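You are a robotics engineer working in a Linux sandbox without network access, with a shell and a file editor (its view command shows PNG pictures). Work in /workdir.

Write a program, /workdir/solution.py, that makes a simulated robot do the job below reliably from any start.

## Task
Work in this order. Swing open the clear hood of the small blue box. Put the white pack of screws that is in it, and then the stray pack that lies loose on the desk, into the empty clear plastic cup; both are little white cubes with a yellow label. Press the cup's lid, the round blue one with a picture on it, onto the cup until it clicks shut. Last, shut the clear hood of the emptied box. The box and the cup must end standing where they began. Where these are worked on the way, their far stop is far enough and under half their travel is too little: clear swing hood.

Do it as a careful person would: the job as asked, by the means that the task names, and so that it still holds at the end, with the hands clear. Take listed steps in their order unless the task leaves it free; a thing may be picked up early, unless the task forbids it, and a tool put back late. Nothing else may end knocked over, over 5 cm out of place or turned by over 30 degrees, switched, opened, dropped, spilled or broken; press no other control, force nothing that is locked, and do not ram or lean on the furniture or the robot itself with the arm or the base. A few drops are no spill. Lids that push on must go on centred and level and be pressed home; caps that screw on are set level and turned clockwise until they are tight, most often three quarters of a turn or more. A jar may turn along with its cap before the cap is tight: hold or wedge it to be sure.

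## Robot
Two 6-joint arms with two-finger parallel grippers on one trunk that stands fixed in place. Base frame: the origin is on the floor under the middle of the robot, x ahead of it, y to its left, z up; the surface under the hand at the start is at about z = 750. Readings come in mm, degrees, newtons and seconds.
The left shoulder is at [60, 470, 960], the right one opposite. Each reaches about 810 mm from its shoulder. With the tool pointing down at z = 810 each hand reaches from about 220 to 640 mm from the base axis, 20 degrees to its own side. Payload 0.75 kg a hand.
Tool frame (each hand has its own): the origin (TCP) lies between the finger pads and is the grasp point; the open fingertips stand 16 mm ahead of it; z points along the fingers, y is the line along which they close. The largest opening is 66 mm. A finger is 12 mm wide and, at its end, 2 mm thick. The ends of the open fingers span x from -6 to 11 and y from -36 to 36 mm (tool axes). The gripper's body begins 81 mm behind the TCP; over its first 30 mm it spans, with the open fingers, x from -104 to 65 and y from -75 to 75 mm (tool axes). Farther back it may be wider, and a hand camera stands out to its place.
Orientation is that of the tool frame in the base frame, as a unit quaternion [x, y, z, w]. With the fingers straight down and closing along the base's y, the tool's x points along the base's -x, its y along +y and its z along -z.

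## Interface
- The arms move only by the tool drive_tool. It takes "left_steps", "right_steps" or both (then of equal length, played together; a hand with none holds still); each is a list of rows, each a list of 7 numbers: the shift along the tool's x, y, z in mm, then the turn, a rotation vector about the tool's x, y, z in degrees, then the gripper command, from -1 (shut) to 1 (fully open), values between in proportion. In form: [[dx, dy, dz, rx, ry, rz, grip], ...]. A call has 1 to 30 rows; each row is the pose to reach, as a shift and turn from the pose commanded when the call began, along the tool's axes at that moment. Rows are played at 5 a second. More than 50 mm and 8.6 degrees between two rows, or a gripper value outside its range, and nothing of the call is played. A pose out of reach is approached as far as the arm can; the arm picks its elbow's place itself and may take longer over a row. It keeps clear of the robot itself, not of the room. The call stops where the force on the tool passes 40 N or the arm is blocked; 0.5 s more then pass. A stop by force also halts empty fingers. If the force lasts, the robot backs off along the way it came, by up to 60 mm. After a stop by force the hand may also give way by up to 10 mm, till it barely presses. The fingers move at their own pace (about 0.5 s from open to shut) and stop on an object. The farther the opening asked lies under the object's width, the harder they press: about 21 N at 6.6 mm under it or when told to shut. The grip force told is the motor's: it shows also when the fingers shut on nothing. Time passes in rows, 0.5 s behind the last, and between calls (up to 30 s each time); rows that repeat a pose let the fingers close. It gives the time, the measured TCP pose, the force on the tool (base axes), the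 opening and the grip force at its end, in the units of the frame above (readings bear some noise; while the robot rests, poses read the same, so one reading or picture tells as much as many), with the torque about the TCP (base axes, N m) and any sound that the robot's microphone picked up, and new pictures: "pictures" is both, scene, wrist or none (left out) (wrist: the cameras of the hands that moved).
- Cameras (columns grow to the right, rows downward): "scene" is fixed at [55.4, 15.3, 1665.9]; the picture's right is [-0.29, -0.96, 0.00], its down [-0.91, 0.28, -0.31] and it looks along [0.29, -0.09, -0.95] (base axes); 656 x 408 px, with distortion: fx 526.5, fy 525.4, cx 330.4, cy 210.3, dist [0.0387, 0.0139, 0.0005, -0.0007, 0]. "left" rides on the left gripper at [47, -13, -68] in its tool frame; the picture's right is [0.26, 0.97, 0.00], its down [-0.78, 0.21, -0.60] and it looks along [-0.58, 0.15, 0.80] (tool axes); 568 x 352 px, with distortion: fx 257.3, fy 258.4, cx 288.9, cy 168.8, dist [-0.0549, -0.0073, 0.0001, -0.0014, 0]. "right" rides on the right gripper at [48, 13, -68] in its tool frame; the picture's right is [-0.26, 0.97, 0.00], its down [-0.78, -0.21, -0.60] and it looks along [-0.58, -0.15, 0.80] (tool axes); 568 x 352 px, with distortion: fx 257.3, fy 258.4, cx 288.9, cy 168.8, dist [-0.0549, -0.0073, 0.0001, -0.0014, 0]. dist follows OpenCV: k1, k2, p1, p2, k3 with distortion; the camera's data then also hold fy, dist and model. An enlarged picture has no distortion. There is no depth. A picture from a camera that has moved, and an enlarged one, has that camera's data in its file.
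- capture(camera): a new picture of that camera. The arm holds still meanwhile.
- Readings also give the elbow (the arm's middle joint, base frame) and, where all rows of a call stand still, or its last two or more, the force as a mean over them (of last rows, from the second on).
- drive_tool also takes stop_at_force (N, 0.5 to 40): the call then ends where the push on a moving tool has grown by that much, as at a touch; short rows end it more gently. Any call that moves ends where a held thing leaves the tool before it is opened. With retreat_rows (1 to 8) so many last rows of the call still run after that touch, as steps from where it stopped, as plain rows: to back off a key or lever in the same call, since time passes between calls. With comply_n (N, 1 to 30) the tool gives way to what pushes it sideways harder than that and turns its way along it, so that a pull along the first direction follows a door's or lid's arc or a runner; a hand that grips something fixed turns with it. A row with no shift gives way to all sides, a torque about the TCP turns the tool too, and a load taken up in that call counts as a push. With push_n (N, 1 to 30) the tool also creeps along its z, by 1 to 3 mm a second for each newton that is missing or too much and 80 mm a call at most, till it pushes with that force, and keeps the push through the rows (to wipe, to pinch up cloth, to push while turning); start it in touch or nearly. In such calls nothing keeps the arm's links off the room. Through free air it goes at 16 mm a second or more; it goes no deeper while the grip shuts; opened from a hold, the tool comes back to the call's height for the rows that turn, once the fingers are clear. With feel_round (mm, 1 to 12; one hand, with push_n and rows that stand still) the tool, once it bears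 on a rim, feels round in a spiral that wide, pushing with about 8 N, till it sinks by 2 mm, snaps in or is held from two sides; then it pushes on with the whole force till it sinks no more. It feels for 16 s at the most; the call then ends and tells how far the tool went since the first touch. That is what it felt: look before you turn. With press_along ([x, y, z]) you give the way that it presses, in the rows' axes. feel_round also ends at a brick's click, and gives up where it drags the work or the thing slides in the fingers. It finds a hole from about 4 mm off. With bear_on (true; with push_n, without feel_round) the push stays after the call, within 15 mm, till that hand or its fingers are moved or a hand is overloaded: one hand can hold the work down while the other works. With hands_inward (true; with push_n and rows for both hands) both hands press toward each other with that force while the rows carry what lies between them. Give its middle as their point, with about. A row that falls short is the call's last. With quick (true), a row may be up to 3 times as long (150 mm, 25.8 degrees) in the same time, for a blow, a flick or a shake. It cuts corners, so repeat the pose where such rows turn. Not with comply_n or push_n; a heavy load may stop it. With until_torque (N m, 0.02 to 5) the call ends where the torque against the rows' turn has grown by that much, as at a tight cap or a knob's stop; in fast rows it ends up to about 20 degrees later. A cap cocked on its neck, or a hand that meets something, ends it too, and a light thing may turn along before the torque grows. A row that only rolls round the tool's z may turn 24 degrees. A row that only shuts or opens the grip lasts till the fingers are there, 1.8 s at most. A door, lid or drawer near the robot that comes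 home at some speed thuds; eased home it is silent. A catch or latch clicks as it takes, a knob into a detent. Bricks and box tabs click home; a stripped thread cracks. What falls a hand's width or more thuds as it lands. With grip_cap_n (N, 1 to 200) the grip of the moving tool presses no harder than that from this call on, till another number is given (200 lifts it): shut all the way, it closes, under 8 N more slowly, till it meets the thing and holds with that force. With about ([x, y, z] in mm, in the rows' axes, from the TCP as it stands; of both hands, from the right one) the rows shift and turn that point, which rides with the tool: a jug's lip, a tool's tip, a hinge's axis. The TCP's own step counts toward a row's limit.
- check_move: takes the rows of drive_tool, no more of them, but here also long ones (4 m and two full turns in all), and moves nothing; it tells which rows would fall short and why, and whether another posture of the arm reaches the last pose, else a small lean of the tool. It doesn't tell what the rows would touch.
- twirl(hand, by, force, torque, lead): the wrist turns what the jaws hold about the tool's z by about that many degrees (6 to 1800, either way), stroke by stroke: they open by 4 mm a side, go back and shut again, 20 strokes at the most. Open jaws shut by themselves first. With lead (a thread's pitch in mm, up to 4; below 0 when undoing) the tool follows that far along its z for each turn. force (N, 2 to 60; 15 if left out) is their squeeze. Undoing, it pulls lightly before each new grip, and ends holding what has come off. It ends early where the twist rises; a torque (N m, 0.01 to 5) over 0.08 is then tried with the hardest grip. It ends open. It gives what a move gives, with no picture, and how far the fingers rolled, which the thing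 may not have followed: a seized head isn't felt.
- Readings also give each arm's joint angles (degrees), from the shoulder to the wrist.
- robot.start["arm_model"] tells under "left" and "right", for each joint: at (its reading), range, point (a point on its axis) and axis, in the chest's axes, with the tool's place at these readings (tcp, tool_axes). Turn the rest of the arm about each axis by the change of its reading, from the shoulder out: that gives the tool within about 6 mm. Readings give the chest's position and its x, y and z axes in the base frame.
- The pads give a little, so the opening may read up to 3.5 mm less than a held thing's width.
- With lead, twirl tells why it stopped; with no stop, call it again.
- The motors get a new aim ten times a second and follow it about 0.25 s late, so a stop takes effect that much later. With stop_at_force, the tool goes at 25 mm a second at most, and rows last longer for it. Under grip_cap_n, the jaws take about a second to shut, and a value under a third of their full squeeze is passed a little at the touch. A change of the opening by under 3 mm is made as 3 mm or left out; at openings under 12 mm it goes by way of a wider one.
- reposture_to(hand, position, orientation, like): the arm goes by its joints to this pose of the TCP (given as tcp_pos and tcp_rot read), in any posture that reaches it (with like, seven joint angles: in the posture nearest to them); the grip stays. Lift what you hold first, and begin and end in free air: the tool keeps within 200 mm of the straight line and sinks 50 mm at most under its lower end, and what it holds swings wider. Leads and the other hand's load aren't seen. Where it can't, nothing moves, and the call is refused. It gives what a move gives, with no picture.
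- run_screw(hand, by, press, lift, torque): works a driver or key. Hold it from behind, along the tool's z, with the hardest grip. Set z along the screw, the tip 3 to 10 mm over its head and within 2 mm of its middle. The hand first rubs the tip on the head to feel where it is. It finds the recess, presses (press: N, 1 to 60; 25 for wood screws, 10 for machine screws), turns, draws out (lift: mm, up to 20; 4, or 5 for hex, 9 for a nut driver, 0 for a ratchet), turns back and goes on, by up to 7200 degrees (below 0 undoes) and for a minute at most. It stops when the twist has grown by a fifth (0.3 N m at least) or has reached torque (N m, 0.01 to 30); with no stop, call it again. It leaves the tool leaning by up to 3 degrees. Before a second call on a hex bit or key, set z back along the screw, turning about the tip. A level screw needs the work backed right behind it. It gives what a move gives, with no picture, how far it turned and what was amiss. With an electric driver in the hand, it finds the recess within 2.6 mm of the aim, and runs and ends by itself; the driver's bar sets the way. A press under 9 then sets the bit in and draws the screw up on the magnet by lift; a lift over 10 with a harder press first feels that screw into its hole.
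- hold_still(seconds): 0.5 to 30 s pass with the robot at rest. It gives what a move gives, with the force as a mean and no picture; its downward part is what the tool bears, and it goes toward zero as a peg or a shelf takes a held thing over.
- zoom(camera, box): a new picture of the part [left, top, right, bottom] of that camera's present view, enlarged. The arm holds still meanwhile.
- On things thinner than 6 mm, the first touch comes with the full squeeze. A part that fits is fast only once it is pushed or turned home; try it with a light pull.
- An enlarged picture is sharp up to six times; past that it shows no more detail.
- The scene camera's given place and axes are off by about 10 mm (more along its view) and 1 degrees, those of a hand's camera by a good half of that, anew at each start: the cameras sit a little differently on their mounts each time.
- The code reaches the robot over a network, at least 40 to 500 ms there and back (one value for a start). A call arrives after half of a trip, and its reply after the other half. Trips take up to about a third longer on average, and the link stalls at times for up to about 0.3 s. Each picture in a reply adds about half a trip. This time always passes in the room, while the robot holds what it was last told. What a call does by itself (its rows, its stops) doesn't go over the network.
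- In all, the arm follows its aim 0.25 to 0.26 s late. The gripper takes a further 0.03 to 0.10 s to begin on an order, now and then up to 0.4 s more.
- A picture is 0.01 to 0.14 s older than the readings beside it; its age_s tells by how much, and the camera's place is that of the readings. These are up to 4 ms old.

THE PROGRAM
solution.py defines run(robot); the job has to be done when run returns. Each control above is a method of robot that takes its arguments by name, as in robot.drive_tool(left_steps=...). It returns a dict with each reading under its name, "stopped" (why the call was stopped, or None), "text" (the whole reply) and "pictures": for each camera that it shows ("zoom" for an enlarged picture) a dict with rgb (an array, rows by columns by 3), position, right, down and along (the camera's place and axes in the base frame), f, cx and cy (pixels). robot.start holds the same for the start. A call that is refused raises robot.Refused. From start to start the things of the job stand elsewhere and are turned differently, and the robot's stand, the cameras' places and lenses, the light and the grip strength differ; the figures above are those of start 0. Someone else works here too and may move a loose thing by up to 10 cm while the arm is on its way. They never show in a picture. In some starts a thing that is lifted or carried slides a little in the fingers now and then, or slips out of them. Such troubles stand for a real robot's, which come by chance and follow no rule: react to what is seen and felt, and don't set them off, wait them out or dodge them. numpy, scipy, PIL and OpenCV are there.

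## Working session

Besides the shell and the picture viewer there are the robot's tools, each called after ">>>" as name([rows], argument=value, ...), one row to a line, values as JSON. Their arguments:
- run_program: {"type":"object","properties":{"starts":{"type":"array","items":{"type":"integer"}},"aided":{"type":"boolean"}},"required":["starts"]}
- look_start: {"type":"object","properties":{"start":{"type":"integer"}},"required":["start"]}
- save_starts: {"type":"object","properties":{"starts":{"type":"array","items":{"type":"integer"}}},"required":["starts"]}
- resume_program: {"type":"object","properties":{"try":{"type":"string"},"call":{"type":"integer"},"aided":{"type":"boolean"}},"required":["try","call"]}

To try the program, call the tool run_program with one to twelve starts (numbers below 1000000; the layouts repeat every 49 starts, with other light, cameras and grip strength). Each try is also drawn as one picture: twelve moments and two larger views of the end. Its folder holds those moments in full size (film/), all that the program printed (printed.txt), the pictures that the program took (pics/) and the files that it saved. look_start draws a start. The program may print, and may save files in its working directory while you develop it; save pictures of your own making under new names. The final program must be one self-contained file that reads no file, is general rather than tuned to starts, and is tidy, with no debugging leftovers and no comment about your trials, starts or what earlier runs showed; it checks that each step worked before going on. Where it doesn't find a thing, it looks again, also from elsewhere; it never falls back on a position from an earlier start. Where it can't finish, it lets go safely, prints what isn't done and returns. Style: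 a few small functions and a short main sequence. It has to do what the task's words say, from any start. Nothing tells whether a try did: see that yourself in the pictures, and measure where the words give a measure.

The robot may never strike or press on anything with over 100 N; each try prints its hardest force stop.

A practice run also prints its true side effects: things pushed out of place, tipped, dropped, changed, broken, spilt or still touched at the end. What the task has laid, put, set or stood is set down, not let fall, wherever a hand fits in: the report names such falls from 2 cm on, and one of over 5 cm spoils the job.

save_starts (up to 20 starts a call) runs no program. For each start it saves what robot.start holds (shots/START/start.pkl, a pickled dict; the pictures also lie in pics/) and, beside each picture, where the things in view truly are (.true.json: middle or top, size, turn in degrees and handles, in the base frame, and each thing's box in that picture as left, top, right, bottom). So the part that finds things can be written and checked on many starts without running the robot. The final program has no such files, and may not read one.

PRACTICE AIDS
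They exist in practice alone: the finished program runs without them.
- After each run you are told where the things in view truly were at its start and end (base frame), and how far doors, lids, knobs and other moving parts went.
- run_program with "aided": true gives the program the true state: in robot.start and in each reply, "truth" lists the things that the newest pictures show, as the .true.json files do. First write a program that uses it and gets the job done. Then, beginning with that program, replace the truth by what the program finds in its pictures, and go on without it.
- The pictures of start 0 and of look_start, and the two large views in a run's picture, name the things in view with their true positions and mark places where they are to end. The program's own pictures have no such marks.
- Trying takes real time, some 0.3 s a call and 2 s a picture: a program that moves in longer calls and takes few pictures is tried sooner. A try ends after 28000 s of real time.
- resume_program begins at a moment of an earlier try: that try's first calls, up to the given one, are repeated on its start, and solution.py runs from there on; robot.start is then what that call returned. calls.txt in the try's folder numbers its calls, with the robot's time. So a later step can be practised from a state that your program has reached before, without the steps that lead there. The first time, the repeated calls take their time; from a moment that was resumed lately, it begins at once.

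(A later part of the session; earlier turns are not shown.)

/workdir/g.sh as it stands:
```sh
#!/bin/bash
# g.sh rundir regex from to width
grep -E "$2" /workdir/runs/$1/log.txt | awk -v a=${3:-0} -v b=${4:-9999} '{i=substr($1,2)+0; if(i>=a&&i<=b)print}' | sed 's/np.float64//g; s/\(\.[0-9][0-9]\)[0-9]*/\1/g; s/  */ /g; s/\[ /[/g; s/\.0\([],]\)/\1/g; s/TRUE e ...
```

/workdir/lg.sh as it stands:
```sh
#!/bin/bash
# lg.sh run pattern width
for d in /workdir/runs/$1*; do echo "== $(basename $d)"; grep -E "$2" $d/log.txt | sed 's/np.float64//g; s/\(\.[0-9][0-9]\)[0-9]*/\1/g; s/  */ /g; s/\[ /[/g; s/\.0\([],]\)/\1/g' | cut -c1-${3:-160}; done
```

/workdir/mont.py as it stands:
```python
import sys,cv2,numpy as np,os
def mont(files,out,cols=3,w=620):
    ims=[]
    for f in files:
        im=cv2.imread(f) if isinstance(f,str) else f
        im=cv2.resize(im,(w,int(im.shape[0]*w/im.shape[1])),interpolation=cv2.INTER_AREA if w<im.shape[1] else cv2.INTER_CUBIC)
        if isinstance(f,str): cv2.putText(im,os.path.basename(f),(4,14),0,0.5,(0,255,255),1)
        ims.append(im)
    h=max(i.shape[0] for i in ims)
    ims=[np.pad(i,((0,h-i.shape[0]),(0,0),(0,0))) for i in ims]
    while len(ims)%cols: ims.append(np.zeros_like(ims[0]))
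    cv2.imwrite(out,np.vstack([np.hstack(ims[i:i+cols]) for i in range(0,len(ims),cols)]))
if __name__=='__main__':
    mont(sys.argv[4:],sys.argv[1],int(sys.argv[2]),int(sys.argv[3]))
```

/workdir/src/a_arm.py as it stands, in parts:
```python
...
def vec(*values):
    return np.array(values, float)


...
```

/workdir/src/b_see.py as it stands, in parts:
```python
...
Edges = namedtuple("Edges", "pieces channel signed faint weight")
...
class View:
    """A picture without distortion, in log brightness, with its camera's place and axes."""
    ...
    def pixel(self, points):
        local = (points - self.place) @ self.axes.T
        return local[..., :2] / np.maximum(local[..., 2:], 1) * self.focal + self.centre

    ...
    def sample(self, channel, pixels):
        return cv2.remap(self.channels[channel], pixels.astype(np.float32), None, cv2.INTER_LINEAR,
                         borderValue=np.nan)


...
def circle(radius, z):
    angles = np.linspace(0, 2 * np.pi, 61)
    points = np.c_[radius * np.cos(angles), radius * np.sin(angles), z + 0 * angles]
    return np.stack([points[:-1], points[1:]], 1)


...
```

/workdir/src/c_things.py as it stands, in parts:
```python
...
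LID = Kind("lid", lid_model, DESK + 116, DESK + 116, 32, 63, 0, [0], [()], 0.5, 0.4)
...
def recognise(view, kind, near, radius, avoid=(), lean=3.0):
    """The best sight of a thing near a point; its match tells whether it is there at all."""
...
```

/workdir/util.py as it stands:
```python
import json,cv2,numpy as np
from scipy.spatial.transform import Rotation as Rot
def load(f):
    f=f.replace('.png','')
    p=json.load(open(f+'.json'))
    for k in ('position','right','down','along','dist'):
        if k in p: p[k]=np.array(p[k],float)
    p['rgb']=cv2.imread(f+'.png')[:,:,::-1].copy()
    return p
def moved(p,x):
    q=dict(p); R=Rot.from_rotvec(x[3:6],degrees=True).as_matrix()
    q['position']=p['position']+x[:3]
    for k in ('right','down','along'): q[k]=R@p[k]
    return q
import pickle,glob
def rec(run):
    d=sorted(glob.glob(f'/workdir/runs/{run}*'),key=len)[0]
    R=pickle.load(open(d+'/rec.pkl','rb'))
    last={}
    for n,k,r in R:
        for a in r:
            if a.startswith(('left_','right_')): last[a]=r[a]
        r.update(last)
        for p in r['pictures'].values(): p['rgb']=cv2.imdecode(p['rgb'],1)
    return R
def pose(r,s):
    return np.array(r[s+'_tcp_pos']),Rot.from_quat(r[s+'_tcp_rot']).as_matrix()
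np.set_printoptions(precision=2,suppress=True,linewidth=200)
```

```bash
cd /workdir && ls runs | tail -12; ./lg.sh 023 "lowcup|incup|probe|TROUBLE" 110 | head -80
```

```text
020_start37
021_start0
021_start24
021_start26
021_start37
022_start0
023_start0
023_start26
023_start29
023_start33
023_start38
023_start46
== 023_start0
[69] TROUBLE the left arm was stopped: stopped in row 2 (left hand): the force on the tool passed its limit at
[176] lowcup [-0.2 -0.2 -0.1] 0.5
[181] incup 0.68 0.44 [('hood', 72, [413, 72, 788]), ('screws', [337, -69, 782], 6), ('cup', [337, -70, 795], 
[201] lowcup [-0.6 -0.7 -0. ] 0.4
[206] incup 0.61 0.82 [('hood', 72, [413, 72, 788]), ('screws', [336, -68, 781], 6), ('cup', [336, -69, 795], 
[234] probe [0.2 -0. 0.1] [3.2 3.3 13.9]
== 023_start26
[144] lowcup [0. 0.7 -1.5] 0.48
[149] incup 0.64 0.5 [('hood', 72, [518, 123, 788]), ('screws', [392, -28, 782], 4), ('cup', [392, -28, 795], 
[169] lowcup [0.1 0.6 -2.1] 0.4
[174] incup 0.34 0.68 [('hood', 72, [518, 123, 788]), ('screws', [392, -26, 782], 5), ('cup', [391, -27, 795],
[200] probe [-1.3 -0.5 -1.5] [-4.8 -6.1 9.7]
[241] TROUBLE there is no way to the hood [('hood', 72, [518, 123, 788]), ('screws', [406, 119, 780], 5), ('cu
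[269] TROUBLE there is no way to the hood [('hood', 72, [518, 123, 788]), ('screws', [406, 119, 780], 5), ('cu
[297] TROUBLE there is no way to the hood [('hood', 72, [518, 123, 788]), ('screws', [406, 119, 780], 5), ('cu
[351] TROUBLE there is no way to the hood [('hood', 72, [518, 123, 788]), ('screws', [406, 119, 780], 5), ('cu
[379] TROUBLE there is no way to the hood [('hood', 72, [518, 123, 788]), ('screws', [406, 119, 780], 5), ('cu
[433] TROUBLE there is no way to the hood [('hood', 72, [518, 123, 788]), ('screws', [406, 119, 780], 5), ('cu
== 023_start29
[120] lowcup [0. -0.4 0.7] 0.44
[125] incup 0.6 0.43 [('hood', 71.9, [519, 126, 788]), ('screws', [437, -27, 782], 6), ('cup', [438, -28, 795]
[162] lowcup [1.5 1.1 -0.3] 0.31
[167] incup 0.59 0.75 [('hood', 71.9, [519, 126, 788]), ('screws', [437, -28, 781], 6), ('cup', [438, -29, 795
[194] probe [-1. -1.5 -5.4] [14.1 17. 13.1]
== 023_start33
[15] TROUBLE the lid is not to be seen [('hood', -0, [522, 125, 788]), ('screws', [517, 125, 765], 0), ('cup',
[24] TROUBLE the lid is not to be seen [('hood', -0, [522, 125, 788]), ('screws', [517, 125, 765], 0), ('cup',
[33] TROUBLE the lid is not to be seen [('hood', -0, [522, 125, 788]), ('screws', [517, 125, 765], 0), ('cup',
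[87] TROUBLE the cup is not where it was [('hood', -0, [522, 125, 788]), ('screws', [517, 125, 765], 0), ('cup
[100] TROUBLE the lid is not to be seen [('hood', -0, [522, 125, 788]), ('screws', [517, 125, 765], 0), ('cup'
[274] lowcup [-0.1 0.3 -1.8] 0.53
[279] incup 0.68 0.3 [('hood', 71.9, [510, 124, 788]), ('screws', [356, -35, 782], 2), ('cup', [356, -35, 795]
[303] lowcup [0.2 0.1 -2.5] 0.42
[308] incup 0.6 0.76 [('hood', 71.9, [510, 124, 788]), ('screws', [355, -39, 782], 3), ('cup', [355, -38, 795]
[334] probe [-1.2 -2.2 -3.2] [3.3 5.3 11.4]
== 023_start38
[41] TROUBLE the cup is not in the fingers [('hood', -0, [522, 125, 788]), ('screws', [517, 125, 765], 0), ('c
[89] TROUBLE the cup is not where it was set [('hood', -0, [522, 125, 788]), ('screws', [517, 125, 765], 0), (
[207] lowcup [0.2 0.5 -4.3] 0.64
[212] incup 0.68 0.1 [('hood', 72, [513, 129, 788]), ('screws', [419, -22, 783], 7), ('cup', [420, -22, 795], 
[227] TROUBLE the right arm does not reach that far [('hood', 72, [513, 129, 788]), ('screws', [419, -22, 783]
[229] TROUBLE the right arm does not reach that far [('hood', 72, [513, 129, 788]), ('screws', [419, -22, 783]
[285] lowcup [-0.1 0.4 -3.7] 0.36
[290] incup 0.5 0.62 [('hood', 72, [513, 129, 788]), ('screws', [420, -23, 781], 5), ('cup', [421, -23, 795], 
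[313] probe [-0.9 -0.6 -1.9] [-14.1 -19.2 8.6]
[358] TROUBLE there is no way to the hood [('hood', 72, [513, 129, 788]), ('screws', [408, 136, 780], 6), ('cu
[386] TROUBLE there is no way to the hood [('hood', 72, [513, 129, 788]), ('cup', [409, 135, 795], 0), ('lid',
[414] TROUBLE there is no way to the hood [('hood', 72, [513, 129, 788]), ('cup', [409, 135, 795], 0), ('lid',
[468] TROUBLE there is no way to the hood [('hood', 72, [513, 129, 788]), ('cup', [409, 135, 795], 0), ('lid',
[496] TROUBLE there is no way to the hood [('hood', 72, [513, 129, 788]), ('cup', [409, 135, 795], 0), ('lid',
[550] TROUBLE there is no way to the hood [('hood', 72, [513, 129, 788]), ('cup', [409, 135, 795], 0), ('lid',
== 023_start46
[150] lowcup [0.2 0.1 -1.5] 0.44
[155] incup 0.72 0.28 [('hood', 72, [416, 122, 788]), ('screws', [257, -30, 782], 5), ('cup', [256, -29, 795],
[193] lowcup [0.2 -0.3 -2.3] 0.44
[198] incup 0.67 0.84 [('hood', 72, [416, 122, 788]), ('screws', [258, -30, 782], 5), ('cup', [257, -29, 795],
[221] probe [-1. -1.2 -1.1] [2.3 6.6 12. ]
[304] TROUBLE the box is not where it was [('hood', -0, [381, 158, 852]), ('screws', [298, 21, 781], 5), ('cup
[317] TROUBLE there is no way to the hood [('hood', 0, [242, 445, 1007]), ('cup', [298, 22, 795], 0)]
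[326] TROUBLE there is no way to the hood [('hood', 0, [244, 445, 1008]), ('cup', [298, 22, 795], 0)]
[361] TROUBLE there is no way to the hood [('hood', 0, [246, 445, 1009]), ('cup', [298, 22, 795], 0)]
[370] TROUBLE there is no way to the hood [('hood', 0, [246, 445, 1009]), ('cup', [298, 22, 795], 0)]
[405] TROUBLE there is no way to the hood [('hood', 0, [248, 447, 1007]), ('cup', [298, 22, 795], 0)]
```

```bash
cd /workdir && ./g.sh 023_start46 "twist|TROUBLE|roll|SOUND|->" 270 9999 130 | head -70
```

```text
[270] -> [422. 108.3 758. ] off [-0.1 -0.1 0.1 3.3 -1.1 0.1] e [-5. -11.7] 39.7
[273] roll -48.71 [3.3 -1.8 -2.9] [2.3 -3.4 7.7] [('hood', 5.5, [433, 119, 788])]
[277] -> [428.5 106.8 758. ] off [-0.1 -0.1 0.1 3.3 -1.1 0.2] e [-4.5 -12.2] 5.7
[281] twist 20.0 [0.1 -1. 3.6] [-9.7 9.3 19.9] [('hood', 17.1, [433, 116, 788])]
[282] twist 23.4 [-0.7 -0.7 3.8] [12. -11.7 8. ] [('hood', 13.8, [433, 117, 788])]
[283] twist 26.8 [0.1 -2. 3.7] [1.9 -4. 23.1] [('hood', 10.4, [434, 116, 788])]
[284] twist 30.19 [-0.2 -3.2 3. ] [-0.2 -5.4 18.5] [('hood', 6.9, [435, 116, 788])]
[285] twist 33.59 [-1.8 -3.1 2.1] [0. -2.9 14.7] [('hood', 3.6, [436, 116, 788])]
[286] twist 36.99 [-3.1 -2.2 1.3] [1.4 -0.2 15.2] [('hood', 3.9, [436, 116, 788])]
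[287] twist 40.39 [-4.1 -2.1 0.7] [0.3 0. 19.3] [('hood', 3.5, [436, 116, 789])]
[291] -> [421.4 111.8 758. ] off [-0.1 -0.1 0.1 3.3 -1.1 0.2] e [-4.6 -12.2] 5.7
[295] twist 20.0 [0.5 -1.5 3.4] [10.9 -12. 25.9] [('hood', 15.7, [426, 123, 788])]
[296] twist 23.29 [-1.1 -1.1 3.7] [12.3 -12.8 13.6] [('hood', 12.1, [425, 124, 788])]
[297] twist 26.59 [-1.5 -2.1 3.2] [2.4 -4.9 28.4] [('hood', 9, [425, 123, 788])]
[298] twist 29.88 [-2.3 -3.3 2.5] [-1.7 -3.9 23.2] [('hood', 5.7, [426, 123, 788])]
[299] twist 33.18 [-3.6 -2.4 1.9] [0.6 -1.1 17.5] [('hood', 2.4, [426, 124, 788])]
[300] SOUND heard: click
[300] twist 36.47 [-5. -1.4 0.6] [0.9 0.5 20.1] [('hood', -0, [426, 124, 788])]
[304] TROUBLE the box is not where it was [('hood', -0, [381, 158, 852]), ('screws', [298, 21, 781], 5), ('cup', [298, 22, 795], 0
[317] TROUBLE there is no way to the hood [('hood', 0, [242, 445, 1007]), ('cup', [298, 22, 795], 0)]
[326] TROUBLE there is no way to the hood [('hood', 0, [244, 445, 1008]), ('cup', [298, 22, 795], 0)]
[361] TROUBLE there is no way to the hood [('hood', 0, [246, 445, 1009]), ('cup', [298, 22, 795], 0)]
[370] TROUBLE there is no way to the hood [('hood', 0, [246, 445, 1009]), ('cup', [298, 22, 795], 0)]
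[405] TROUBLE there is no way to the hood [('hood', 0, [248, 447, 1007]), ('cup', [298, 22, 795], 0)]
```

```bash
cd /workdir && ./g.sh 023_start46 "." 291 306 150; cat sh.py; python - <<'E'
import pickle
R=pickle.load(open('runs/023_start46/rec.pkl','rb'))
for i in range(298,305):
    n,k,r=R[i]
    print(i,n,list(r['pictures']),r['left_width'],r['left_gripper_force'],r['left_tcp_pos'],r['left_contact_force'],[(t['name'][-6:],t.get('now'),t.get('pivot',t['centre']),t.get('tilt')) for t in r.get('truth',[]) if 'hood' in t['name'] or 'box' in t['name']])
E
```

```text
[291] left sight box [421.4 111.8 759.1] [0.6 0.2 -0.5] [6.8] 0.65
[291] -> [421.4 111.8 758. ] off [-0.1 -0.1 0.1 3.3 -1.1 0.2] e [-4.6 -12.2] 5.7
[292] left move [390.8 114.5 874.4] err [-0.8 0.2 -1.1] [0.4 -0.1 0. ] F [2.4 -3.6 6.9] w 66.0
[293] left move [409.6 114.3 822.7] err [1.1 -0.6 0.9] [0.1 0.1 0.1] F [-10.7 9.4 5. ] w 66.0
[295] twist 20.0 [0.5 -1.5 3.4] [10.9 -12. 25.9] [('hood', 15.7, [426, 123, 788])]
[296] twist 23.29 [-1.1 -1.1 3.7] [12.3 -12.8 13.6] [('hood', 12.1, [425, 124, 788])]
[297] twist 26.59 [-1.5 -2.1 3.2] [2.4 -4.9 28.4] [('hood', 9, [425, 123, 788])]
[298] twist 29.88 [-2.3 -3.3 2.5] [-1.7 -3.9 23.2] [('hood', 5.7, [426, 123, 788])]
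[299] twist 33.18 [-3.6 -2.4 1.9] [0.6 -1.1 17.5] [('hood', 2.4, [426, 124, 788])]
[300] SOUND heard: click
[300] twist 36.47 [-5. -1.4 0.6] [0.9 0.5 20.1] [('hood', -0, [426, 124, 788])]
[302] left move [366.8 117.2 858.1] err [-0.9 0.8 -2.1] [0.8 0.3 0.1] F [8.3 -10.7 -9.5] w 66.0
[303] left move [366.3 134.8 883.6] err [-1.4 0.2 -2.1] [-0.1 0.2 -0.1] F [-7.4 14. -1. ] w 66.0
[304] left sight box [410.8 133.7 757.7] [2.4 1.2 -3.3] [13.1] 0.19
[304] TROUBLE the box is not where it was [('hood', -0, [381, 158, 852]), ('screws', [298, 21, 781], 5), ('cup', [298, 22, 795], 0), ('screws', [300, 
[305] left move [339.8 135.3 935.9] err [0.5 0.4 -1.1] [0.1 -0. 0.2] F [1.3 -1.6 -9.4] w 66.0
[306] left swing [246.4 247.8 1010. ] err [0.3 2.5 2.5] low 943.67
import sys
from dv import *
# sh.py run out cols width idx...
R=rec(sys.argv[1]); ims=[]
for i in sys.argv[5:]:
    r=R[int(i)][2]
    for c,p in r['pictures'].items():
        im=np.clip(255*(p['rgb'][...,::-1]/255.)**0.7,0,255).astype(np.uint8).copy(); cv2.putText(im,i,(5,25),0,1,(0,255,255),2); ims.append(im)
mont(ims,sys.argv[2],int(sys.argv[3]),int(sys.argv[4]))
298 drive_tool [] 66.0 0.6 [406.0, 113.8, 818.0] [-1.7, -3.9, 23.2] [('g hood', 5.7, [426.0, 123.0, 788.0], None), ('od box', None, [433.0, 123.0, 772.0], 0)]
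299 drive_tool [] 66.0 0.2 [404.3, 113.4, 817.9] [0.6, -1.1, 17.5] [('g hood', 2.4, [426.0, 124.0, 788.0], None), ('od box', None, [433.0, 124.0, 772.0], 0)]
300 drive_tool [] 66.0 0.2 [401.7, 112.6, 816.9] [0.9, 0.5, 20.1] [('g hood', -0.0, [426.0, 124.0, 788.0], None), ('od box', None, [433.0, 124.0, 772.0], 1)]
301 drive_tool [] 66.0 0.1 [400.5, 114.7, 817.2] [7.9, -7.5, -4.5] [('g hood', -0.0, [425.0, 126.0, 788.0], None), ('od box', None, [432.0, 127.0, 772.0], 1)]
302 drive_tool [] 66.0 0.2 [369.8, 118.9, 858.3] [8.3, -10.7, -9.5] [('g hood', -0.0, [393.0, 130.0, 829.0], None), ('od box', None, [400.0, 131.0, 813.0], 1)]
303 drive_tool [] 66.0 0.7 [371.1, 139.9, 884.6] [-7.4, 14.0, -1.0] [('g hood', -0.0, [381.0, 159.0, 852.0], None), ('od box', None, [384.0, 164.0, 836.0], 20)]Traceback (most recent call last):
  File "<stdin>", line 5, in <module>
KeyError: 'left_width'
```

```bash
cd /workdir && python sh.py 023_start46 v/a.png 2 600 291 304; ls runs/023_start46 runs/023_start46/film
```

```text
runs/023_start46:
calls.txt
film
film.png
log.txt
pics
printed.txt
rec.pkl
solution.py

runs/023_start46/film:
00_0s.png
01_50s.png
02_74s.png
03_115s.png
04_165s.png
05_206s.png
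06_290s.png
07_360s.png
08_497s.png
09_644s.png
10_695s.png
11_780s.png
```

View /workdir/v/a.png

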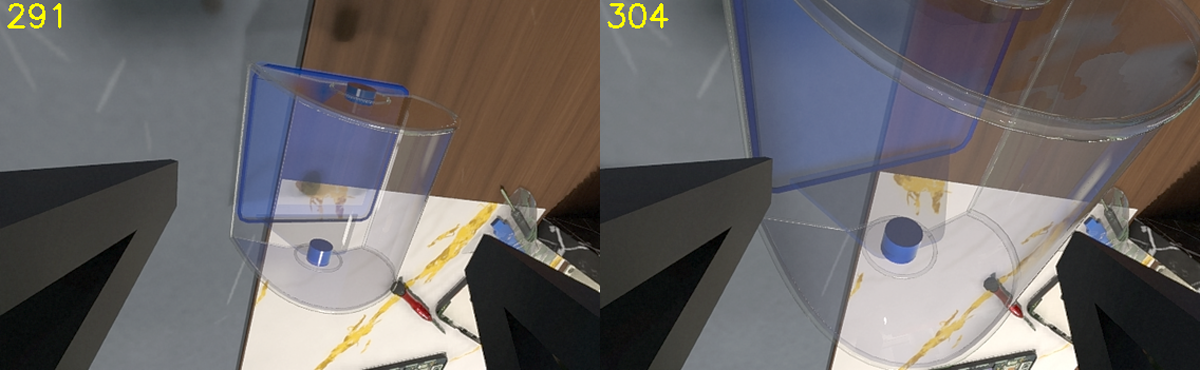

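```bash
cd /workdir && ./g.sh 023_start38 "sight|->|move|grip|TROUBLE|STOP|SOUND" 26 92 150 | cut -c1-150 | head -70
```

```text
[28] left move [260.1 440.1 1039.8] err [-0.3 0. -0.9] [-0.2 0.2 0.2] F [-8.5 0.4 -8.7] w 65.9
[31] right move [395.7 36.9 910.2] err [-0.5 2.4 3. ] [0.4 -0.2 0.4] F [2.5 2.3 5.3] w 65.9
[32] right sight cup [389.3 123.3 838.3] [-3.3 -3.8 0.1] [] 0.35
[32] -> [385.4 128.3 839.5] off [0. 0.4 0.3 3. 0.1 1.4] e [-12.6 -3.7] 
[33] right move [385.4 86.2 874.9] err [-2. 0.5 -1.8] [-0.1 -0. 0.2] F [-12. -16.2 2.5] w 65.9
[34] right sight cup [385.4 131.3 837.2] [-1.8 0.3 0.2] [] 0.39
[34] -> [383.6 134.6 839.5] off [0. 0.6 0.5 5.7 -0.1 -1.1] e [-14.4 2.6] 
[35] right move [383.6 100.4 860.2] err [-0.7 0.5 -0.5] [0.2 -0.3 -0.1] F [-11.7 -18.1 4.4] w 65.9
[36] right move [383.6 100.4 842.2] err [0.8 2.4 3.2] [0.5 -0.7 -0. ] F [-4.8 -6.5 5.6] w 65.9
[37] right move [383.6 100.4 842.2] err [-2.1 -0.7 -3.2] [-0.4 0.5 0.2] F [2.6 3.8 3.7] w 65.9
[38] right move [383.6 100.4 842.2] err [-0.6 0.2 -1.2] [-0.1 0.3 -0.1] F [-0.1 0.7 -4.4] w 65.9
[39] right sight cup [388.8 130.1 838.8] [-6.7 2.4 -0.3] [] 0.35
[39] -> [388.4 130.8 839.5] off [0. 0.7 0.5 6.3 -0. -2.3] e [-9.6 -1.2] 
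[40] right move [388.4 120.6 842.2] err [-1.2 0.4 -0.8] [-0.3 0.1 0.5] F [-15. -18.9 4.2] w 65.9
[41] right grip 0 8 -> 0.4 0.1
[41] TROUBLE the cup is not in the fingers [('hood', -0, [522, 125, 788]), ('screws', [517, 125, 765], 0), ('cup', [414, 144, 797], 9), ('screws', [43
[42] right move [386.7 77.1 879.6] err [0.7 0.3 -6.5] [-0.2 0.1 -0.1] F [13.3 18.3 -8.3] w 0.4
[43] right move [387.4 77.4 930. ] err [-1. -1.5 -4.7] [-0.1 0.4 -0. ] F [-1.1 1.5 -9.4] w 65.9
[46] right move [280.1 -599.9 1039.8] err [-2.2 0.7 -3.4] [1.2 0. -0. ] F [0.4 -1.3 -9.8] w 65.9
[58] left move [468.5 173.4 922.5] err [-0.9 -2.4 1. ] [-0.3 -0.2 0.1] F [0.9 -0.6 5.6] w 65.9
[59] left sight box [520.1 115.7 757.9] [0.2 0.4 -2. ] [2.7] 0.65
[59] -> [520.3 115.6 758. ] off [-0. 0.1 -0.3 2.7 -0.6 -0.8] e [-1.7 -9.4] -0.0
[60] left move [469.5 137.4 883.6] err [0.3 0.6 -0.4] [0.2 -0. 0.2] F [-10.1 11.3 2.3] w 65.9
[61] left sight box [520.9 115.4 757.6] [0.3 0.1 -2. ] [2.2] 0.67
[61] -> [521.4 115.7 758. ] off [-0.1 0.1 -0.3 2.6 -0.6 -0.3] e [-0.6 -9.3] -0.0
[62] left move [470. 138.2 930. ] err [-1.7 -0.7 -8.9] [0.6 0.9 -0.3] F [1.8 -1.8 -9.2] w 65.9
[64] left move [302.2 230.7 1010. ] err [-0.4 0. -2. ] [0.2 -0.1 -0. ] F [-3.6 4.3 -0.8] w 65.9
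[65] left sight cup [410.7 127.2 838.6] [0.1 0.4 0. ] [] 0.68
[65] -> [411.4 126. 839.5] off [-0.1 0.1 -0.4 2.6 -0.8 -0.5] e [0.4 -11. ] 
[68] left move [260.1 440.1 1039.8] err [-1.8 1. -0.2] [-0.6 0.3 -0. ] F [-8.6 2. -7.5] w 65.9
[71] right move [393.1 57.7 923.8] err [-0.8 1.3 0.4] [-0.1 0.2 -0. ] F [0.3 1.4 5.2] w 65.9
[72] right sight cup [386.4 142.3 836.1] [0.2 -0.6 -0.1] [] 0.43
[72] -> [390.4 143. 839.5] off [-0. 0.6 0.5 5.8 -0.6 -1. ] e [-20.6 6. ] 
[73] right move [381.2 108.8 881.6] err [1.4 2.1 2.1] [0.2 0.1 0. ] F [-13.3 -22.1 -0.8] w 65.9
[74] right sight cup [392. 144.1 835.7] [-1.2 1. -0.1] [] 0.44
[74] -> [396.4 145.6 839.5] off [-0.1 0.7 0.3 5.3 -1.4 0. ] e [-14.6 8.6] 
[75] right move [388.1 114.8 861.8] err [-0. -0.2 -0.3] [0. 0.1 -0. ] F [-13.8 -20.5 2.5] w 65.9
[76] right move [388.1 114.8 843.8] err [1.4 1.1 2.4] [0.3 -0.2 -0.1] F [3.1 4.2 6.8] w 65.9
[77] right move [388.1 114.8 843.8] err [-2.3 -2. -4.7] [-0.8 0.6 0.4] F [-8.8 -13. 2.4] w 65.9
[78] right move [388.1 114.8 843.8] err [-0.2 -2.5 -4.3] [-0.8 0.2 0. ] F [-3.3 -6.9 -3. ] w 65.9
[79] right move [388.1 114.8 843.8] err [0.9 0.7 -1.4] [0.1 -0. -0. ] F [-2.7 -2.3 -4.7] w 65.9
[80] right sight cup [396.7 140.1 837. ] [-0.3 0.7 0. ] [] 0.37
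[80] -> [397.1 139.3 839.5] off [-0. 0.5 0.3 4.4 -1.2 0.8] e [-13.9 2.3] 
[81] right move [395.1 131.8 843.8] err [-1.7 0.1 -1.2] [-0.3 0.2 0.3] F [-15. -26.1 1.6] w 65.9
[82] right grip 0 8 -> 52.3 7.2
[83] right move [392.2 133.6 858.1] err [-2.5 -0.9 -11.1] [-0.9 0.4 0.5] F [7.1 8.9 -7.1] w 52.3
[84] right move [406.5 -30.1 858.1] err [0.7 1.8 1.3] [0.4 -0.3 -0.2] F [12.8 14. -6.8] w 52.3
[85] right move [406.5 -30.1 843.1] err [0.7 -0.5 1.4] [0.1 -0.1 -0.3] F [3.1 3.2 5.7] w 52.3
[86] right grip 66.0 200 -> 65.9 0.1
[87] right move [399.9 -58.8 878.7] err [0.8 1.8 2.5] [0.4 -0.2 -0.5] F [11.7 12.6 -6.9] w 65.9
[88] right move [403.1 -59. 881.6] err [-1.2 -1.4 -1.4] [0.1 0.3 -0.1] F [-10.6 -7.9 1.7] w 65.9
[89] right sight cup [412.7 -14.2 837.2] [1. -0.8 0. ] [] 0.43
[89] -> [412.5 -13.8 839.5] off [-0. 0.5 0.1 4.1 -0.9 1.2] e [-7.5 8.2] 
[89] TROUBLE the cup is not where it was set [('hood', -0, [522, 125, 788]), ('screws', [517, 125, 765], 0), ('cup', [420, -22, 795], 0), ('screws', [
[90] right move [392.2 -97.3 926.7] err [-0.4 -0.7 1.8] [-0. -0.1 -0.2] F [10.3 10.1 -5.4] w 65.9
```

```bash
cd /workdir && ./g.sh 023_start38 "." 213 232 170; ./g.sh 023_start0 "." 64 70 260; python - <<'E'
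import pickle
R=pickle.load(open('runs/023_start0/rec.pkl','rb'))
for i in range(66,70):
    n,k,r=R[i]
    print(i,n,r.get('left_joint angles'),r.get('left_contact_force'),r.get('left_tcp_pos'))
E
```

```text
[213] right move [391.2 -45.2 930. ] err [0.3 -1.6 -1.8] [0.2 0. -0.2] F [-0.9 -0.8 -8. ] w 65.9
[215] right swing [334.7 -130.7 930. ] err [-0.3 2.6 2.4] low 923.17
[216] right move [334.7 -130.7 894.1] err [0.8 -0.6 1.5] [0.6 -0.3 -0.2] F [-0.2 2.6 5.5] w 65.9
[217] right sight pack [425.6 -124.3 769.1] [-0.7 -1. -9.3] [] 0.8
[217] -> [426.3 -123.9 771.5] off [-0. 0.2 0.2 2.9 -0.6 2.1] e [-7.7 9.1] 
[218] right move [369.1 -114.9 840.4] err [0.7 1.6 2.6] [0.3 -0.2 0. ] F [-8. -12.7 3.1] w 65.9
[219] right sight pack [428.2 -124.1 767.7] [-0.2 -2.3 -8.5] [] 0.84
[219] -> [428.4 -124.2 771.5] off [-0. 0.2 0.2 2.8 -0.5 2. ] e [-5.6 8.8] 
[220] right move [399.9 -119.7 806. ] err [0.4 0.3 1.5] [0.3 -0.4 -0.1] F [-7.8 -12.5 6.5] w 65.9
[221] right sight pack [427.9 -124.6 768.2] [-0.1 -2.6 -8.3] [] 0.85
[221] -> [428.1 -124.9 771.5] off [-0. 0.1 0.2 2.8 -0.5 2. ] e [-5.9 8.1] 
[222] right move [407.7 -121.9 790.6] err [-0.1 1.2 1. ] [-0.1 0.2 -0.5] F [-8.8 -11.1 5.7] w 44.1
[223] right move [407.7 -121.9 790.6] err [1.1 0.7 -0.9] [0.5 0.1 0.2] F [6.2 11.3 -9.9] w 44.1
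[224] right move [407.7 -121.9 790.6] err [1.3 -0.6 0.3] [0.1 -0.1 -0.1] F [9.2 12.6 -10.5] w 44.1
[225] right move [420.4 -123.8 775.3] err [-0.8 -0.6 -0.7] [0.1 -0. -0.1] F [-9. -10.9 6.5] w 44.1
[226] right grip 0 16 -> 25.4 15.8
[227] right move [391.8 -119.6 814.8] err [-0.7 0. 0.9] [-0.1 0.2 -0. ] F [8.2 11.7 -9.1] w 25.4
[227] TROUBLE the right arm does not reach that far [('hood', 72, [513, 129, 788]), ('screws', [419, -22, 783], 7), ('cup', [420, -22, 795], 0), ('screws', [405, -129, 80
[228] right grip 0 8 -> 25.4 8.4
[229] right move [352.9 -114.4 862.1] err [0.2 -0.4 1. ] [-0. -0.2 -0.1] F [8.2 13. -7.4] w 25.4
[229] TROUBLE the right arm does not reach that far [('hood', 72, [513, 129, 788]), ('screws', [419, -22, 783], 7), ('cup', [420, -22, 795], 0), ('screws', [367, -124, 84
[230] right grip 0 8 -> 25.4 8.4
[231] right move [314.6 -109.3 909.2] err [-0.2 -0.3 -0.2] [-0.1 -0.4 0. ] F [0.5 -1.1 -9.1] w 25.4
[232] right move [314.4 -109.6 930. ] err [-0.5 -0.9 0.4] [0. 0.1 0.1] F [0.7 -1. -9.1] w 25.4
[64] twist 35.71 [-2.2 -0.9 1.3] [-8.3 7.6 13. ] [('hood', 0.2, [427, 73, 788])]
[65] twist 32.57 [-1.4 -1.2 2.1] [-12.8 14.6 20.9] [('hood', 0.2, [429, 72, 788])]
[66] twist 29.43 [-2.2 -1.4 3. ] [-13.7 14.7 21.9] [('hood', 0.3, [430, 72, 788])]
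[67] twist 26.29 [-3. -1.3 4.5] [-14.8 15.2 22.7] [('hood', 0.3, [430, 72, 788])]
[68] twist 23.14 [-1.5 -2. 5.8] [-16.4 16.8 23.1] [('hood', 0.3, [433, 71, 788])]
[69] STOPPED stopped in row 2 (left hand): the force on the tool passed its limit at 40 N (the readings are from after the stop); the commanded pose is now the measured one
[69] TROUBLE the left arm was stopped: stopped in row 2 (left hand): the force on the tool passed its limit at 40 N (the readings are from after the stop); the commanded pose is now the measured one [('hood', 24.6, [422, 73, 788]), ('screws', [425, 72, 765], 0
[70] left move [391.8 73.2 875.3] err [-2.9 2.2 -8.2] [0.7 0.5 0.2] F [10.6 -14. -5.8] w 66.0
66 drive_tool [58.4, 35.6, 0.0, 90.1, -36.3, 43.8, -4.6] [-13.7, 14.7, 21.9] [401.9, 71.1, 819.3]
67 drive_tool [57.2, 35.7, 0.0, 88.2, -30.3, 45.1, -10.7] [-14.8, 15.2, 22.7] [402.6, 70.7, 821.9]
68 drive_tool [55.9, 36.1, 0.0, 85.7, -24.9, 47.1, -16.0] [-16.4, 16.8, 23.1] [405.6, 69.5, 824.2]
69 drive_tool [54.6, 37.5, 0.0, 83.5, -20.9, 48.7, -20.6] [7.1, -12.5, 2.8] [409.2, 71.0, 819.1]
```

```bash
cd /workdir && ls -t x*.py | head -5; cat $(ls -t x*.py | head -1); cat sim.py simall.sh; cat tab.py; sed -n 270,280p runs/023_start46/calls.txt | cut -c1-150
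```

```text
x7.py
x6.py
x5.py
x4.py
x3.py

def run(robot):
    job = Job(robot); hand = job.left
    job.right.park(); hand.park()
    for x, y, yaw, pitch in [(x, y, yaw, pitch) for yaw, pitch in ((0, 0), (0, 50), (-32, 50), (-70, 50)) for y in (40,) for x in (120, 170, 200, 230, 260, 290, 320)] + [(230, 200, 0, 50), (200, -50, -60, 30)]:
        rot = attitude(yaw, pitch); p0, r0 = hand.aim
        poses = [(vec(x + 60, y, 960), rot)] + [(vec(x, y, z), rot) for z in range(920, 755, -8)]
        rows = [[*(r0.T @ (p - p0)), *turn_of(r0.T @ r), 1] for p, r in poses]
        t = robot.check_move(left_steps=np.array(rows).tolist())['text']
        log(x, y, yaw, pitch, t[:400].replace('\n', ' | '))
    log(robot.start['chest position'])
"""Kinematic dry run of the whole job with true positions: reach, wrist singularity, clearances."""
import sys,pickle,time,traceback
from tab import truth
def log(*a): pass
def TRUTH(*a): return ''
def STATE(*a): return []
def LOOK(*a): pass
for f in ('a_arm','b_see','c_things','d_hand','e_job'): exec(open(f'/workdir/src/{f}.py').read())
np.set_printoptions(precision=0,suppress=True)
FRICTION={1:np.zeros(6),-1:np.zeros(6)}; STIFFNESS=1e9
class Rb:
    class Refused(Exception): pass
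    def __init__(s,n):
        s.start=pickle.load(open(f'shots/{n}/start.pkl','rb')); s.r={k:v for k,v in s.start.items() if k.startswith(('left_','right_'))}
        s.arms={a:Arm(s,a) for a in ('left','right')}; s.notes={}; s.rows=0; s.heard=''
    def note(s,k,v):
        fr=[f.name for f in traceback.extract_stack() if f.name not in ('note','drive_tool','send','follow','move','<module>','run','attempt','<lambda>','one','wrap')]
        if v<s.notes.get(k,(1e9,))[0]: s.notes[k]=(v,'/'.join(fr[-3:]))
    def drive_tool(s,left_steps=None,right_steps=None,**k):
        side='left' if left_steps else 'right'; rows=np.array(left_steps or right_steps); a=s.arms[side]; p0,r0=a.pos,a.rot; pp,rr=p0,r0
        hand=getattr(s.job,side); text=s.heard; s.heard=''
        for row in rows:
            p,r=p0+r0@row[:3],r0@turn(row[3:6]); s.rows+=1
            if np.linalg.norm(p-pp)>50 or np.linalg.norm(turn_of(r@rr.T))>8.6: raise s.Refused('step')
            pp,rr=p,r; q,_,miss=a.inverse(p,r,a.joints); s.note('jump',-np.abs(q-a.joints).max()); a.joints=q
            if miss>1: text+='out of reach'
            s.note('wrist',q[4]); s.note('elbow',q[2])
            w=33*(row[6]+1); pts=p+(hull(max(w,s.r[side+'_width']))+TIP)@r.T
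            s.note('mount',clearance(pts,[])); s.note('desk',pts[:,2].min()-DESK)
            for n,t in s.W.items():
                if n=='bottle':
                    d=np.maximum(apart(pts,t.pos)-np.interp(pts[:,2],(980,1050),(43,17)),pts[:,2]-1068).min(); s.note(n,d)
                elif not(hand.load and hand.load.name==n) and not(n==s.focus or {n,s.focus}<={'box','pack'} or {n,s.focus}=={'lid','stand'}): s.note(n,clearance(pts,[t]))
        a.locate()
        w=33*(rows[-1][6]+1)
        if w==0 and 'grip_cap_n' in k: w=s.job.things[s.focus].kind.width-1
        elif w==0 and hand.load: w=s.r[side+'_width']
        s.r.update({side+'_tcp_pos':a.pos,side+'_tcp_rot':Rotation.from_matrix(a.rot).as_quat(),side+'_joint angles':np.insert(a.joints,2,0),side+'_width':w,side+'_contact_force':[0,0,0]})
        if hand.load and hand.load.name in s.W: s.W[hand.load.name]=s.W[hand.load.name]._replace(pos=a.pos+a.rot@hand.load.offset)
        return {**s.r,'stopped':None,'text':text}
def S(k,p,yaw=0,e=()): return Sight(k,at_height(p,k.level),turn([0,0,yaw]),vec(*e),1)
def one(n,mod=None):
    rb=Rb(n); T=truth(n); b=T['clear swing hood']['pivot'] if 'clear swing hood' in T else [522,75,0]
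    W=rb.W={'box':S(BOX,b,0,[0]),'lid':S(LID,[b[0]+7-49,b[1]-325]),'cup':S(CUP,T['clear water cup']['centre']),'stray':S(PACK,T['stray']['centre'],(T['stray']['yaw']+45)%90-45),'bottle':S(CUP,[b[0]+66,b[1]+204]),'pack':S(BOXED,[b[0]-5,b[1]])}
    if mod: mod(W)
    rb.focus=None; G=globals(); O={k:G[k] for k in ('Job','survey','twist_hood','roll_hood','press_lid','snap','release','put_in_cup','lay_lid','carry_cup','set_down','home_in','view_box','print') if k in G}; out=[]
    class J(Job):
        def __init__(s,r): super().__init__(r); rb.job=s
        def see(s,hand,name,radius=20):
            rb.focus=name; t=W[name]; t=t._replace(kind=s.things[name].kind,pos=at_height(t.pos,s.things[name].kind.level)); hand.seen[t.kind.name]=np.c_[np.zeros((5,6)),np.r_[t.pos,0,0]]
            v=hand.camera.moved(hand.pos,hand.rot); px=v.pixel(t.pos); rb.note('inview',min(px.min(),(v.size-px).min())/v.scale(t.pos)-t.kind.radius)
            s.things[name]=t; return t
    def survey(job,v):
        job.things.update({k:W[k] for k in job.wanted}); view_box(job); job.see(overlook(job,W['cup'].pos),'cup')
    def tw(job,a,p):
        O['twist_hood'](job,a,p); W['box']=W['box']._replace(extra=vec(max(0,W['box'].extra[0]+a))); job.left.clicked=a<0
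    def ro(job,a,b): O['roll_hood'](job,a,b); W['box']=W['box']._replace(extra=vec(np.clip(W['box'].extra[0]+b-a,3,72)))
    def pr(job): O['press_lid'](job); job.right.clicked=True
    def sn(view,model,pos,rot,*a): return Sight(None,pos,rot,(),1)
    def put(job,name): O['put_in_cup'](job,name); del W[name]
    def lay(job): W['stand']=W['lid']._replace(kind=STAND); O['lay_lid'](job); del W['lid']
    def cc(job,spots): p=W['cup'].pos; O['carry_cup'](job,spots); out.append('cup%d'%apart(p,W['cup'].pos))
    def sd(job,hand):
        name=hand.load.name; O['set_down'](job,hand); W[name]=job.things[name]; out.append('%s:%s%s'%(hand.side[0],name,(W[name].pos-W['box'].pos)[:2]))
    def hi(job,hand,name,*a): rb.focus=name; return O['home_in'](job,hand,name,*a)
    def vb(job): rb.focus='box'; return O['view_box'](job)
    G.update(Job=J,survey=survey,twist_hood=tw,roll_hood=ro,press_lid=pr,snap=sn,put_in_cup=put,lay_lid=lay,carry_cup=cc,set_down=sd,home_in=hi,view_box=vb,print=lambda *a:out.append(' '.join(map(str,a))))
    Hand.look=lambda *a:None; G['shows_in_cup']=lambda *a:True; G['recognise']=lambda v,k,p,*a:S(k,p)
    try: run(rb)
    finally: G.update(O); del G['print']
    lim={'jump':-15,'wrist':12,'elbow':42,'desk':1,'mount':4,'inview':-15,'bottle':25,'cup':3}
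    return '%s %s rows %d | %s'%(n,' '.join(dict.fromkeys(out)),rb.rows,'; '.join('%s %.0f %s'%(k,*v) for k,v in rb.notes.items() if v[0]<lim.get(k,8)))
if __name__=='__main__':
    for n in [int(a) for a in sys.argv[1:]] or [s for s in range(49) if s!=5]: print(one(n),flush=True)
#!/bin/bash
cd /workdir; (python sim.py $(seq 0 2 48) > v/s0.txt 2>&1 & python sim.py 1 3 $(seq 7 2 47) > v/s1.txt 2>&1; wait); cat v/s0.txt v/s1.txt | sort -n | sed 's/rows [0-9]* //; s/Done\. //; s/l:pack\[[^]]*\] //; s/\. */ /g' | grep -vE '^[0-9]+ (cup[0-9]+ )*\| $' | cut -c1-250
import json,glob,os,pickle
import numpy as np
def truth(s):
    T={}
    for c in ('scene','left','right'):
        for t in json.load(open(f'shots/{s}/pics/000_{c}.true.json'))['things']:
            n=t['name']
            if n=='sealed pack of screws': n='boxpack' if t['centre'][2]>763 else 'stray'
            T[n]=t
    return T
if __name__=='__main__':
  for s in sorted(int(x) for x in os.listdir('shots')):
    T=truth(s)
    st=pickle.load(open(f'shots/{s}/start.pkl','rb'))
    g=lambda n:[int(v) for v in T[n]['centre'][:2]] if n in T else None
    b=np.array(g('blue swing-hood box') or [0,0])
    print(s,'box',g('blue swing-hood box'),T.get('blue swing-hood box',{}).get('yaw'),'cup',g('clear water cup'),'rel',np.array(g('clear water cup') or [0,0])-b,'stray',g('stray'),'lid',g('blue cup lid'),'cam',st['pictures']['scene']['position'].round(),st['pictures']['scene']['f'],st['pictures']['scene']['rgb'].shape[:2],st['pictures']['left']['f'],st['pictures']['left']['rgb'].shape[:2])
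270 522.8 s zoom
271 526.0 s drive_tool
272 528.2 s drive_tool
273 532.3 s drive_tool
274 533.9 s drive_tool
275 535.6 s drive_tool
276 537.7 s drive_tool
277 538.0 s zoom
278 541.2 s drive_tool
279 544.0 s drive_tool
280 545.3 s drive_tool
```

```bash
cd /workdir && ./g.sh 023_start33 "survey" 0 120 150; cat dv.py; python sh.py 023_start33 v/a.png 4 300 8 9 10 11 12 13 14 15
```

```text
[15] survey box 758.0 [509.2 122.6 757.2] [12.5 17.6 18.4 19.9 62.5 62.6] e [-12.8 -2.4] -0.0
[15] survey lid 757.0 [557.9 -443.8 757. ] [15.1 15.2 15.3 15.3 18.1 19.1] e [77.9 -243.8] 
[24] survey box 758.0 [509.2 122.6 757.3] [13.9 17. 17.9 19.8 62.2 62.5] e [-12.8 -2.4] -0.0
[24] survey lid 757.0 [557.9 -444. 756.8] [15.1 15.2 15.4 15.5 17.7 19.6] e [77.9 -244. ] 
[33] survey box 758.0 [509.2 122.6 757.3] [12.7 17.6 18.5 19.7 62.5 62.6] e [-12.8 -2.4] -0.0
[33] survey lid 757.0 [557.9 -443.9 757. ] [15.2 15.2 15.3 15.5 18.4 20. ] e [77.9 -243.9] 
[65] survey box 758.0 [519. 105.2 758. ] [18.8 19. 19.1 29.7 55.2 60. ] e [-3. -19.8] -0.0
[65] survey lid 866.0 [482.2 -194.1 867.3] [25.6 27.1 28.3 33.3 33.6 86.3] e [2.2 5.9] 
[65] survey cup 839.5 [396.3 13.8 839.8] [42.1 43.7 47.9 52.2 56.1 62.1] e [-10.7 -17.2] 
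[65] survey stray 771.5 [319.9 -143.4 772.9] [56.6 59.5 65.4 81.4 81.6 82.3] e [2.9 10.6] 
[100] survey box 758.0 [509.2 122.6 757.2] [13.1 17.6 18.5 20.4 62.3 62.6] e [-12.8 -2.4] -0.0
[100] survey lid 866.0 [472.6 -200.7 866. ] [15.1 15.1 15.2 15.3 18.2 19.5] e [-7.4 -0.7] 
import sys,os,copy,time
from util import *
from mont import mont
def log(*a): pass
for f in ('a_arm','b_see','c_things'):
    if os.path.exists(f'/workdir/src/{f}.py'): exec(open(f'/workdir/src/{f}.py').read())
def tr(r,name): return [t for t in r['truth'] if t['name']==name]
def draw(pic,v,feats,scale=1.5,gain=1.4):
    im=np.clip((np.exp(v.light[...,::-1])-12)*gain,0,255).astype(np.uint8)
    im=cv2.resize(im,None,fx=scale,fy=scale,interpolation=cv2.INTER_CUBIC)
    for f in feats:
        P=f[1] if isinstance(f,tuple) else f
        for p in v.pixel(P.reshape(-1,2,3)).mean(1):
            if np.isfinite(p).all() and abs(p).max()<5000: cv2.circle(im,(int(round((p[0]+.5)*scale-.5)),int(round((p[1]+.5)*scale-.5))),1,(0,0,255),-1)
    return im
def show(v,model,s,scale=1.5,gain=1.2): 
    return draw(0,v,[e.pieces@s.rot.T+s.pos for e in model((v.place-s.pos)@s.rot,*s.extra)],scale,gain)
def toolview(r,c):
    v=View(r['pictures'][c]);t,R=pose(r,c); v.place=R.T@(v.place-t); v.axes=v.axes@R; return v
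def calib(R,c):
    P=[r for n,k,r in R if c in r['pictures'] and r[c+'_width']>65]
    pic=dict(P[0]['pictures'][c]); pic['rgb']=np.mean([r['pictures'][c]['rgb'] for r in P],0).astype(np.float32)
    t,o=pose(P[0],c); v=View(pic).moved(-o.T@t,o.T)
    S=[snap(v,finger_model,vec(x,y,z),np.eye(3),[6,6,6,.4,.4,.4],12) for x in (-8,0,8) for y in (-8,0,8) for z in (-7,7)]
    return max(S,key=lambda s:s.match)
def cview(r,c,m,key='zoom'):
    t,o=pose(r,c)
    return View(r['pictures'][key]).moved(-o.T@t,o.T).moved(-m.rot.T@m.pos,m.rot.T).moved(t,o)
```

View /workdir/v/a.png

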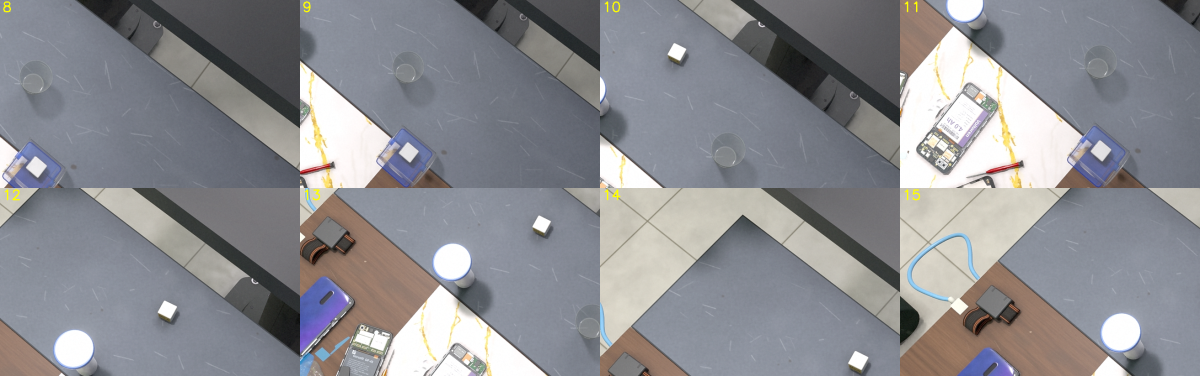

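```bash
cd /workdir && cat > /tmp/t.py <<'E'
import sys; sys.path.insert(0,'/workdir')
from dv import *
R=rec('023_start33')
pic=R[13][2]['pictures']['zoom']; v=View(pic)
def gm(eye): return [Edges(circle(29,0),"grey",True,0.1,1)]
k=LID._replace(model=gm)
s=recognise(v,k,vec(473,-200,866),60,lean=.7); print(s.pos,s.match)
for r in np.arange(24,36,1.):
    px=v.pixel(circle(r,0)[:,0]+s.pos); 
    print(r,[round(float(np.nanmean(v.sample(c,px[None]))),2) for c in ('grey','blue','red')])
c=v.pixel(s.pos).astype(int); im=pic['rgb'][c[1]-70:c[1]+70,c[0]-70:c[0]+70,::-1]
cv2.imwrite('v/a.png',cv2.resize(im,None,fx=3,fy=3,interpolation=cv2.INTER_CUBIC))
E
python /tmp/t.py
```

```text
[ 465.94 -198.43  868.17] 0.6241151125128669
24.0 [5.61, -0.0, 5.61]
25.0 [5.61, 0.0, 5.61]
26.0 [5.61, 0.0, 5.61]
27.0 [5.6, 0.02, 5.59]
28.0 [5.56, 0.08, 5.51]
29.0 [5.43, 0.2, 5.33]
30.0 [5.2, 0.33, 5.03]
31.0 [5.04, 0.33, 4.87]
32.0 [5.02, 0.22, 4.91]
33.0 [5.01, 0.13, 4.94]
34.0 [5.0, 0.11, 4.94]
35.0 [4.99, 0.1, 4.94]
```

View /workdir/v/a.png

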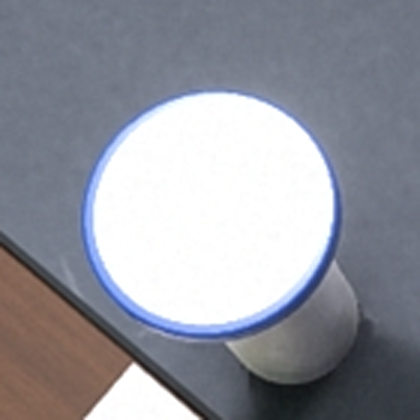

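```bash
cd /workdir && for d in runs/019* runs/02*; do echo -n "$(basename $d): "; grep TROUBLE $d/log.txt | sed 's/ \[(.*//; s/TROUBLE //' | cut -c1-48 | awk '{k=$0; sub(/^[^ ]* /,"",k); if(k!=p)printf "%s; ",$0; p=k}' | cut -c1-250; echo; done; python tab.py | awk '{print $1,$3,$4,$7,$8}' | tr -d '[],' | tr '\n' ';'
```

```text
019_start23: [81] the pack is not where it was; 

020_start0: [22] the right arm was stopped: out of reach; [92] there is no way for the cup; [110] the right arm was stopped: out of reach; [143] the left arm was stopped: stopped in row 2; 

020_start13: 
020_start2: [81] the pack is not in the fingers; 

020_start24: [83] the pack is not in the fingers; [148] the left arm was stopped: out of reach; 

020_start26: [23] the right arm was stopped: out of reach; [96] there is no way for the cup; [115] the right arm was stopped: out of reach; 

020_start37: [74] the left arm was stopped: out of reach; 

021_start0: [112] the left arm fell short; 

021_start24: [35] the cup is not where it was; [165] the right arm was stopped: stopped in row ; 

021_start26: [237] the cup is not where it was; 

021_start37: 
022_start0: 
023_start0: [69] the left arm was stopped: stopped in row 2 ; 

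023_start26: [241] there is no way to the hood; 

023_start29: 
023_start33: [15] the lid is not to be seen; [87] the cup is not where it was; [100] the lid is not to be seen; 

023_start38: [41] the cup is not in the fingers; [89] the cup is not where it was set; [227] the right arm does not reach that far; [358] there is no way to the hood; 

023_start46: [304] the box is not where it was; [317] there is no way to the hood; 

0 429 75 337 113;1 479 25 378 -58;2 479 75 437 -6;3 579 175 306 51;4 479 75 394 -167;6 479 125 396 -81;7 479 25 379 -175;8 529 125 430 -89;9 529 75 408 -180;10 479 25 307 -84;11 479 75 303 45;12 479 25 290 -185;13 529 75 424 -112;14 529 25 446 -169;15 479 75 349 0;16 479 75 403 -97;17 579 175 383 14;18 479 25 324 -152;19 479 75 396 -175;20 529 75 465 -34;21 529 25 494 -132;22 529 75 410 30;23 479 75 300 -184;24 529 75 566 -44;25 479 25 248 -156;26 529 125 405 125;27 479 75 366 63;28 479 75 413 -73;29 529 125 437 -28;30 None None -217 rel;31 479 125 349 125;32 479 125 316 -211;33 529 125 407 31;34 429 125 377 -60;35 479 25 440 -211;36 529 75 404 -4;37 529 75 551 -303;38 529 125 398 132;39 479 125 308 59;40 429 75 289 -51;41 529 125 341 98;42 529 75 259 -151;43 479 75 368 -133;44 529 75 438 30;45 429 75 266 -64;46 429 125 293 18;47 529 125 338 -15;48 429 125 224 47;
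```

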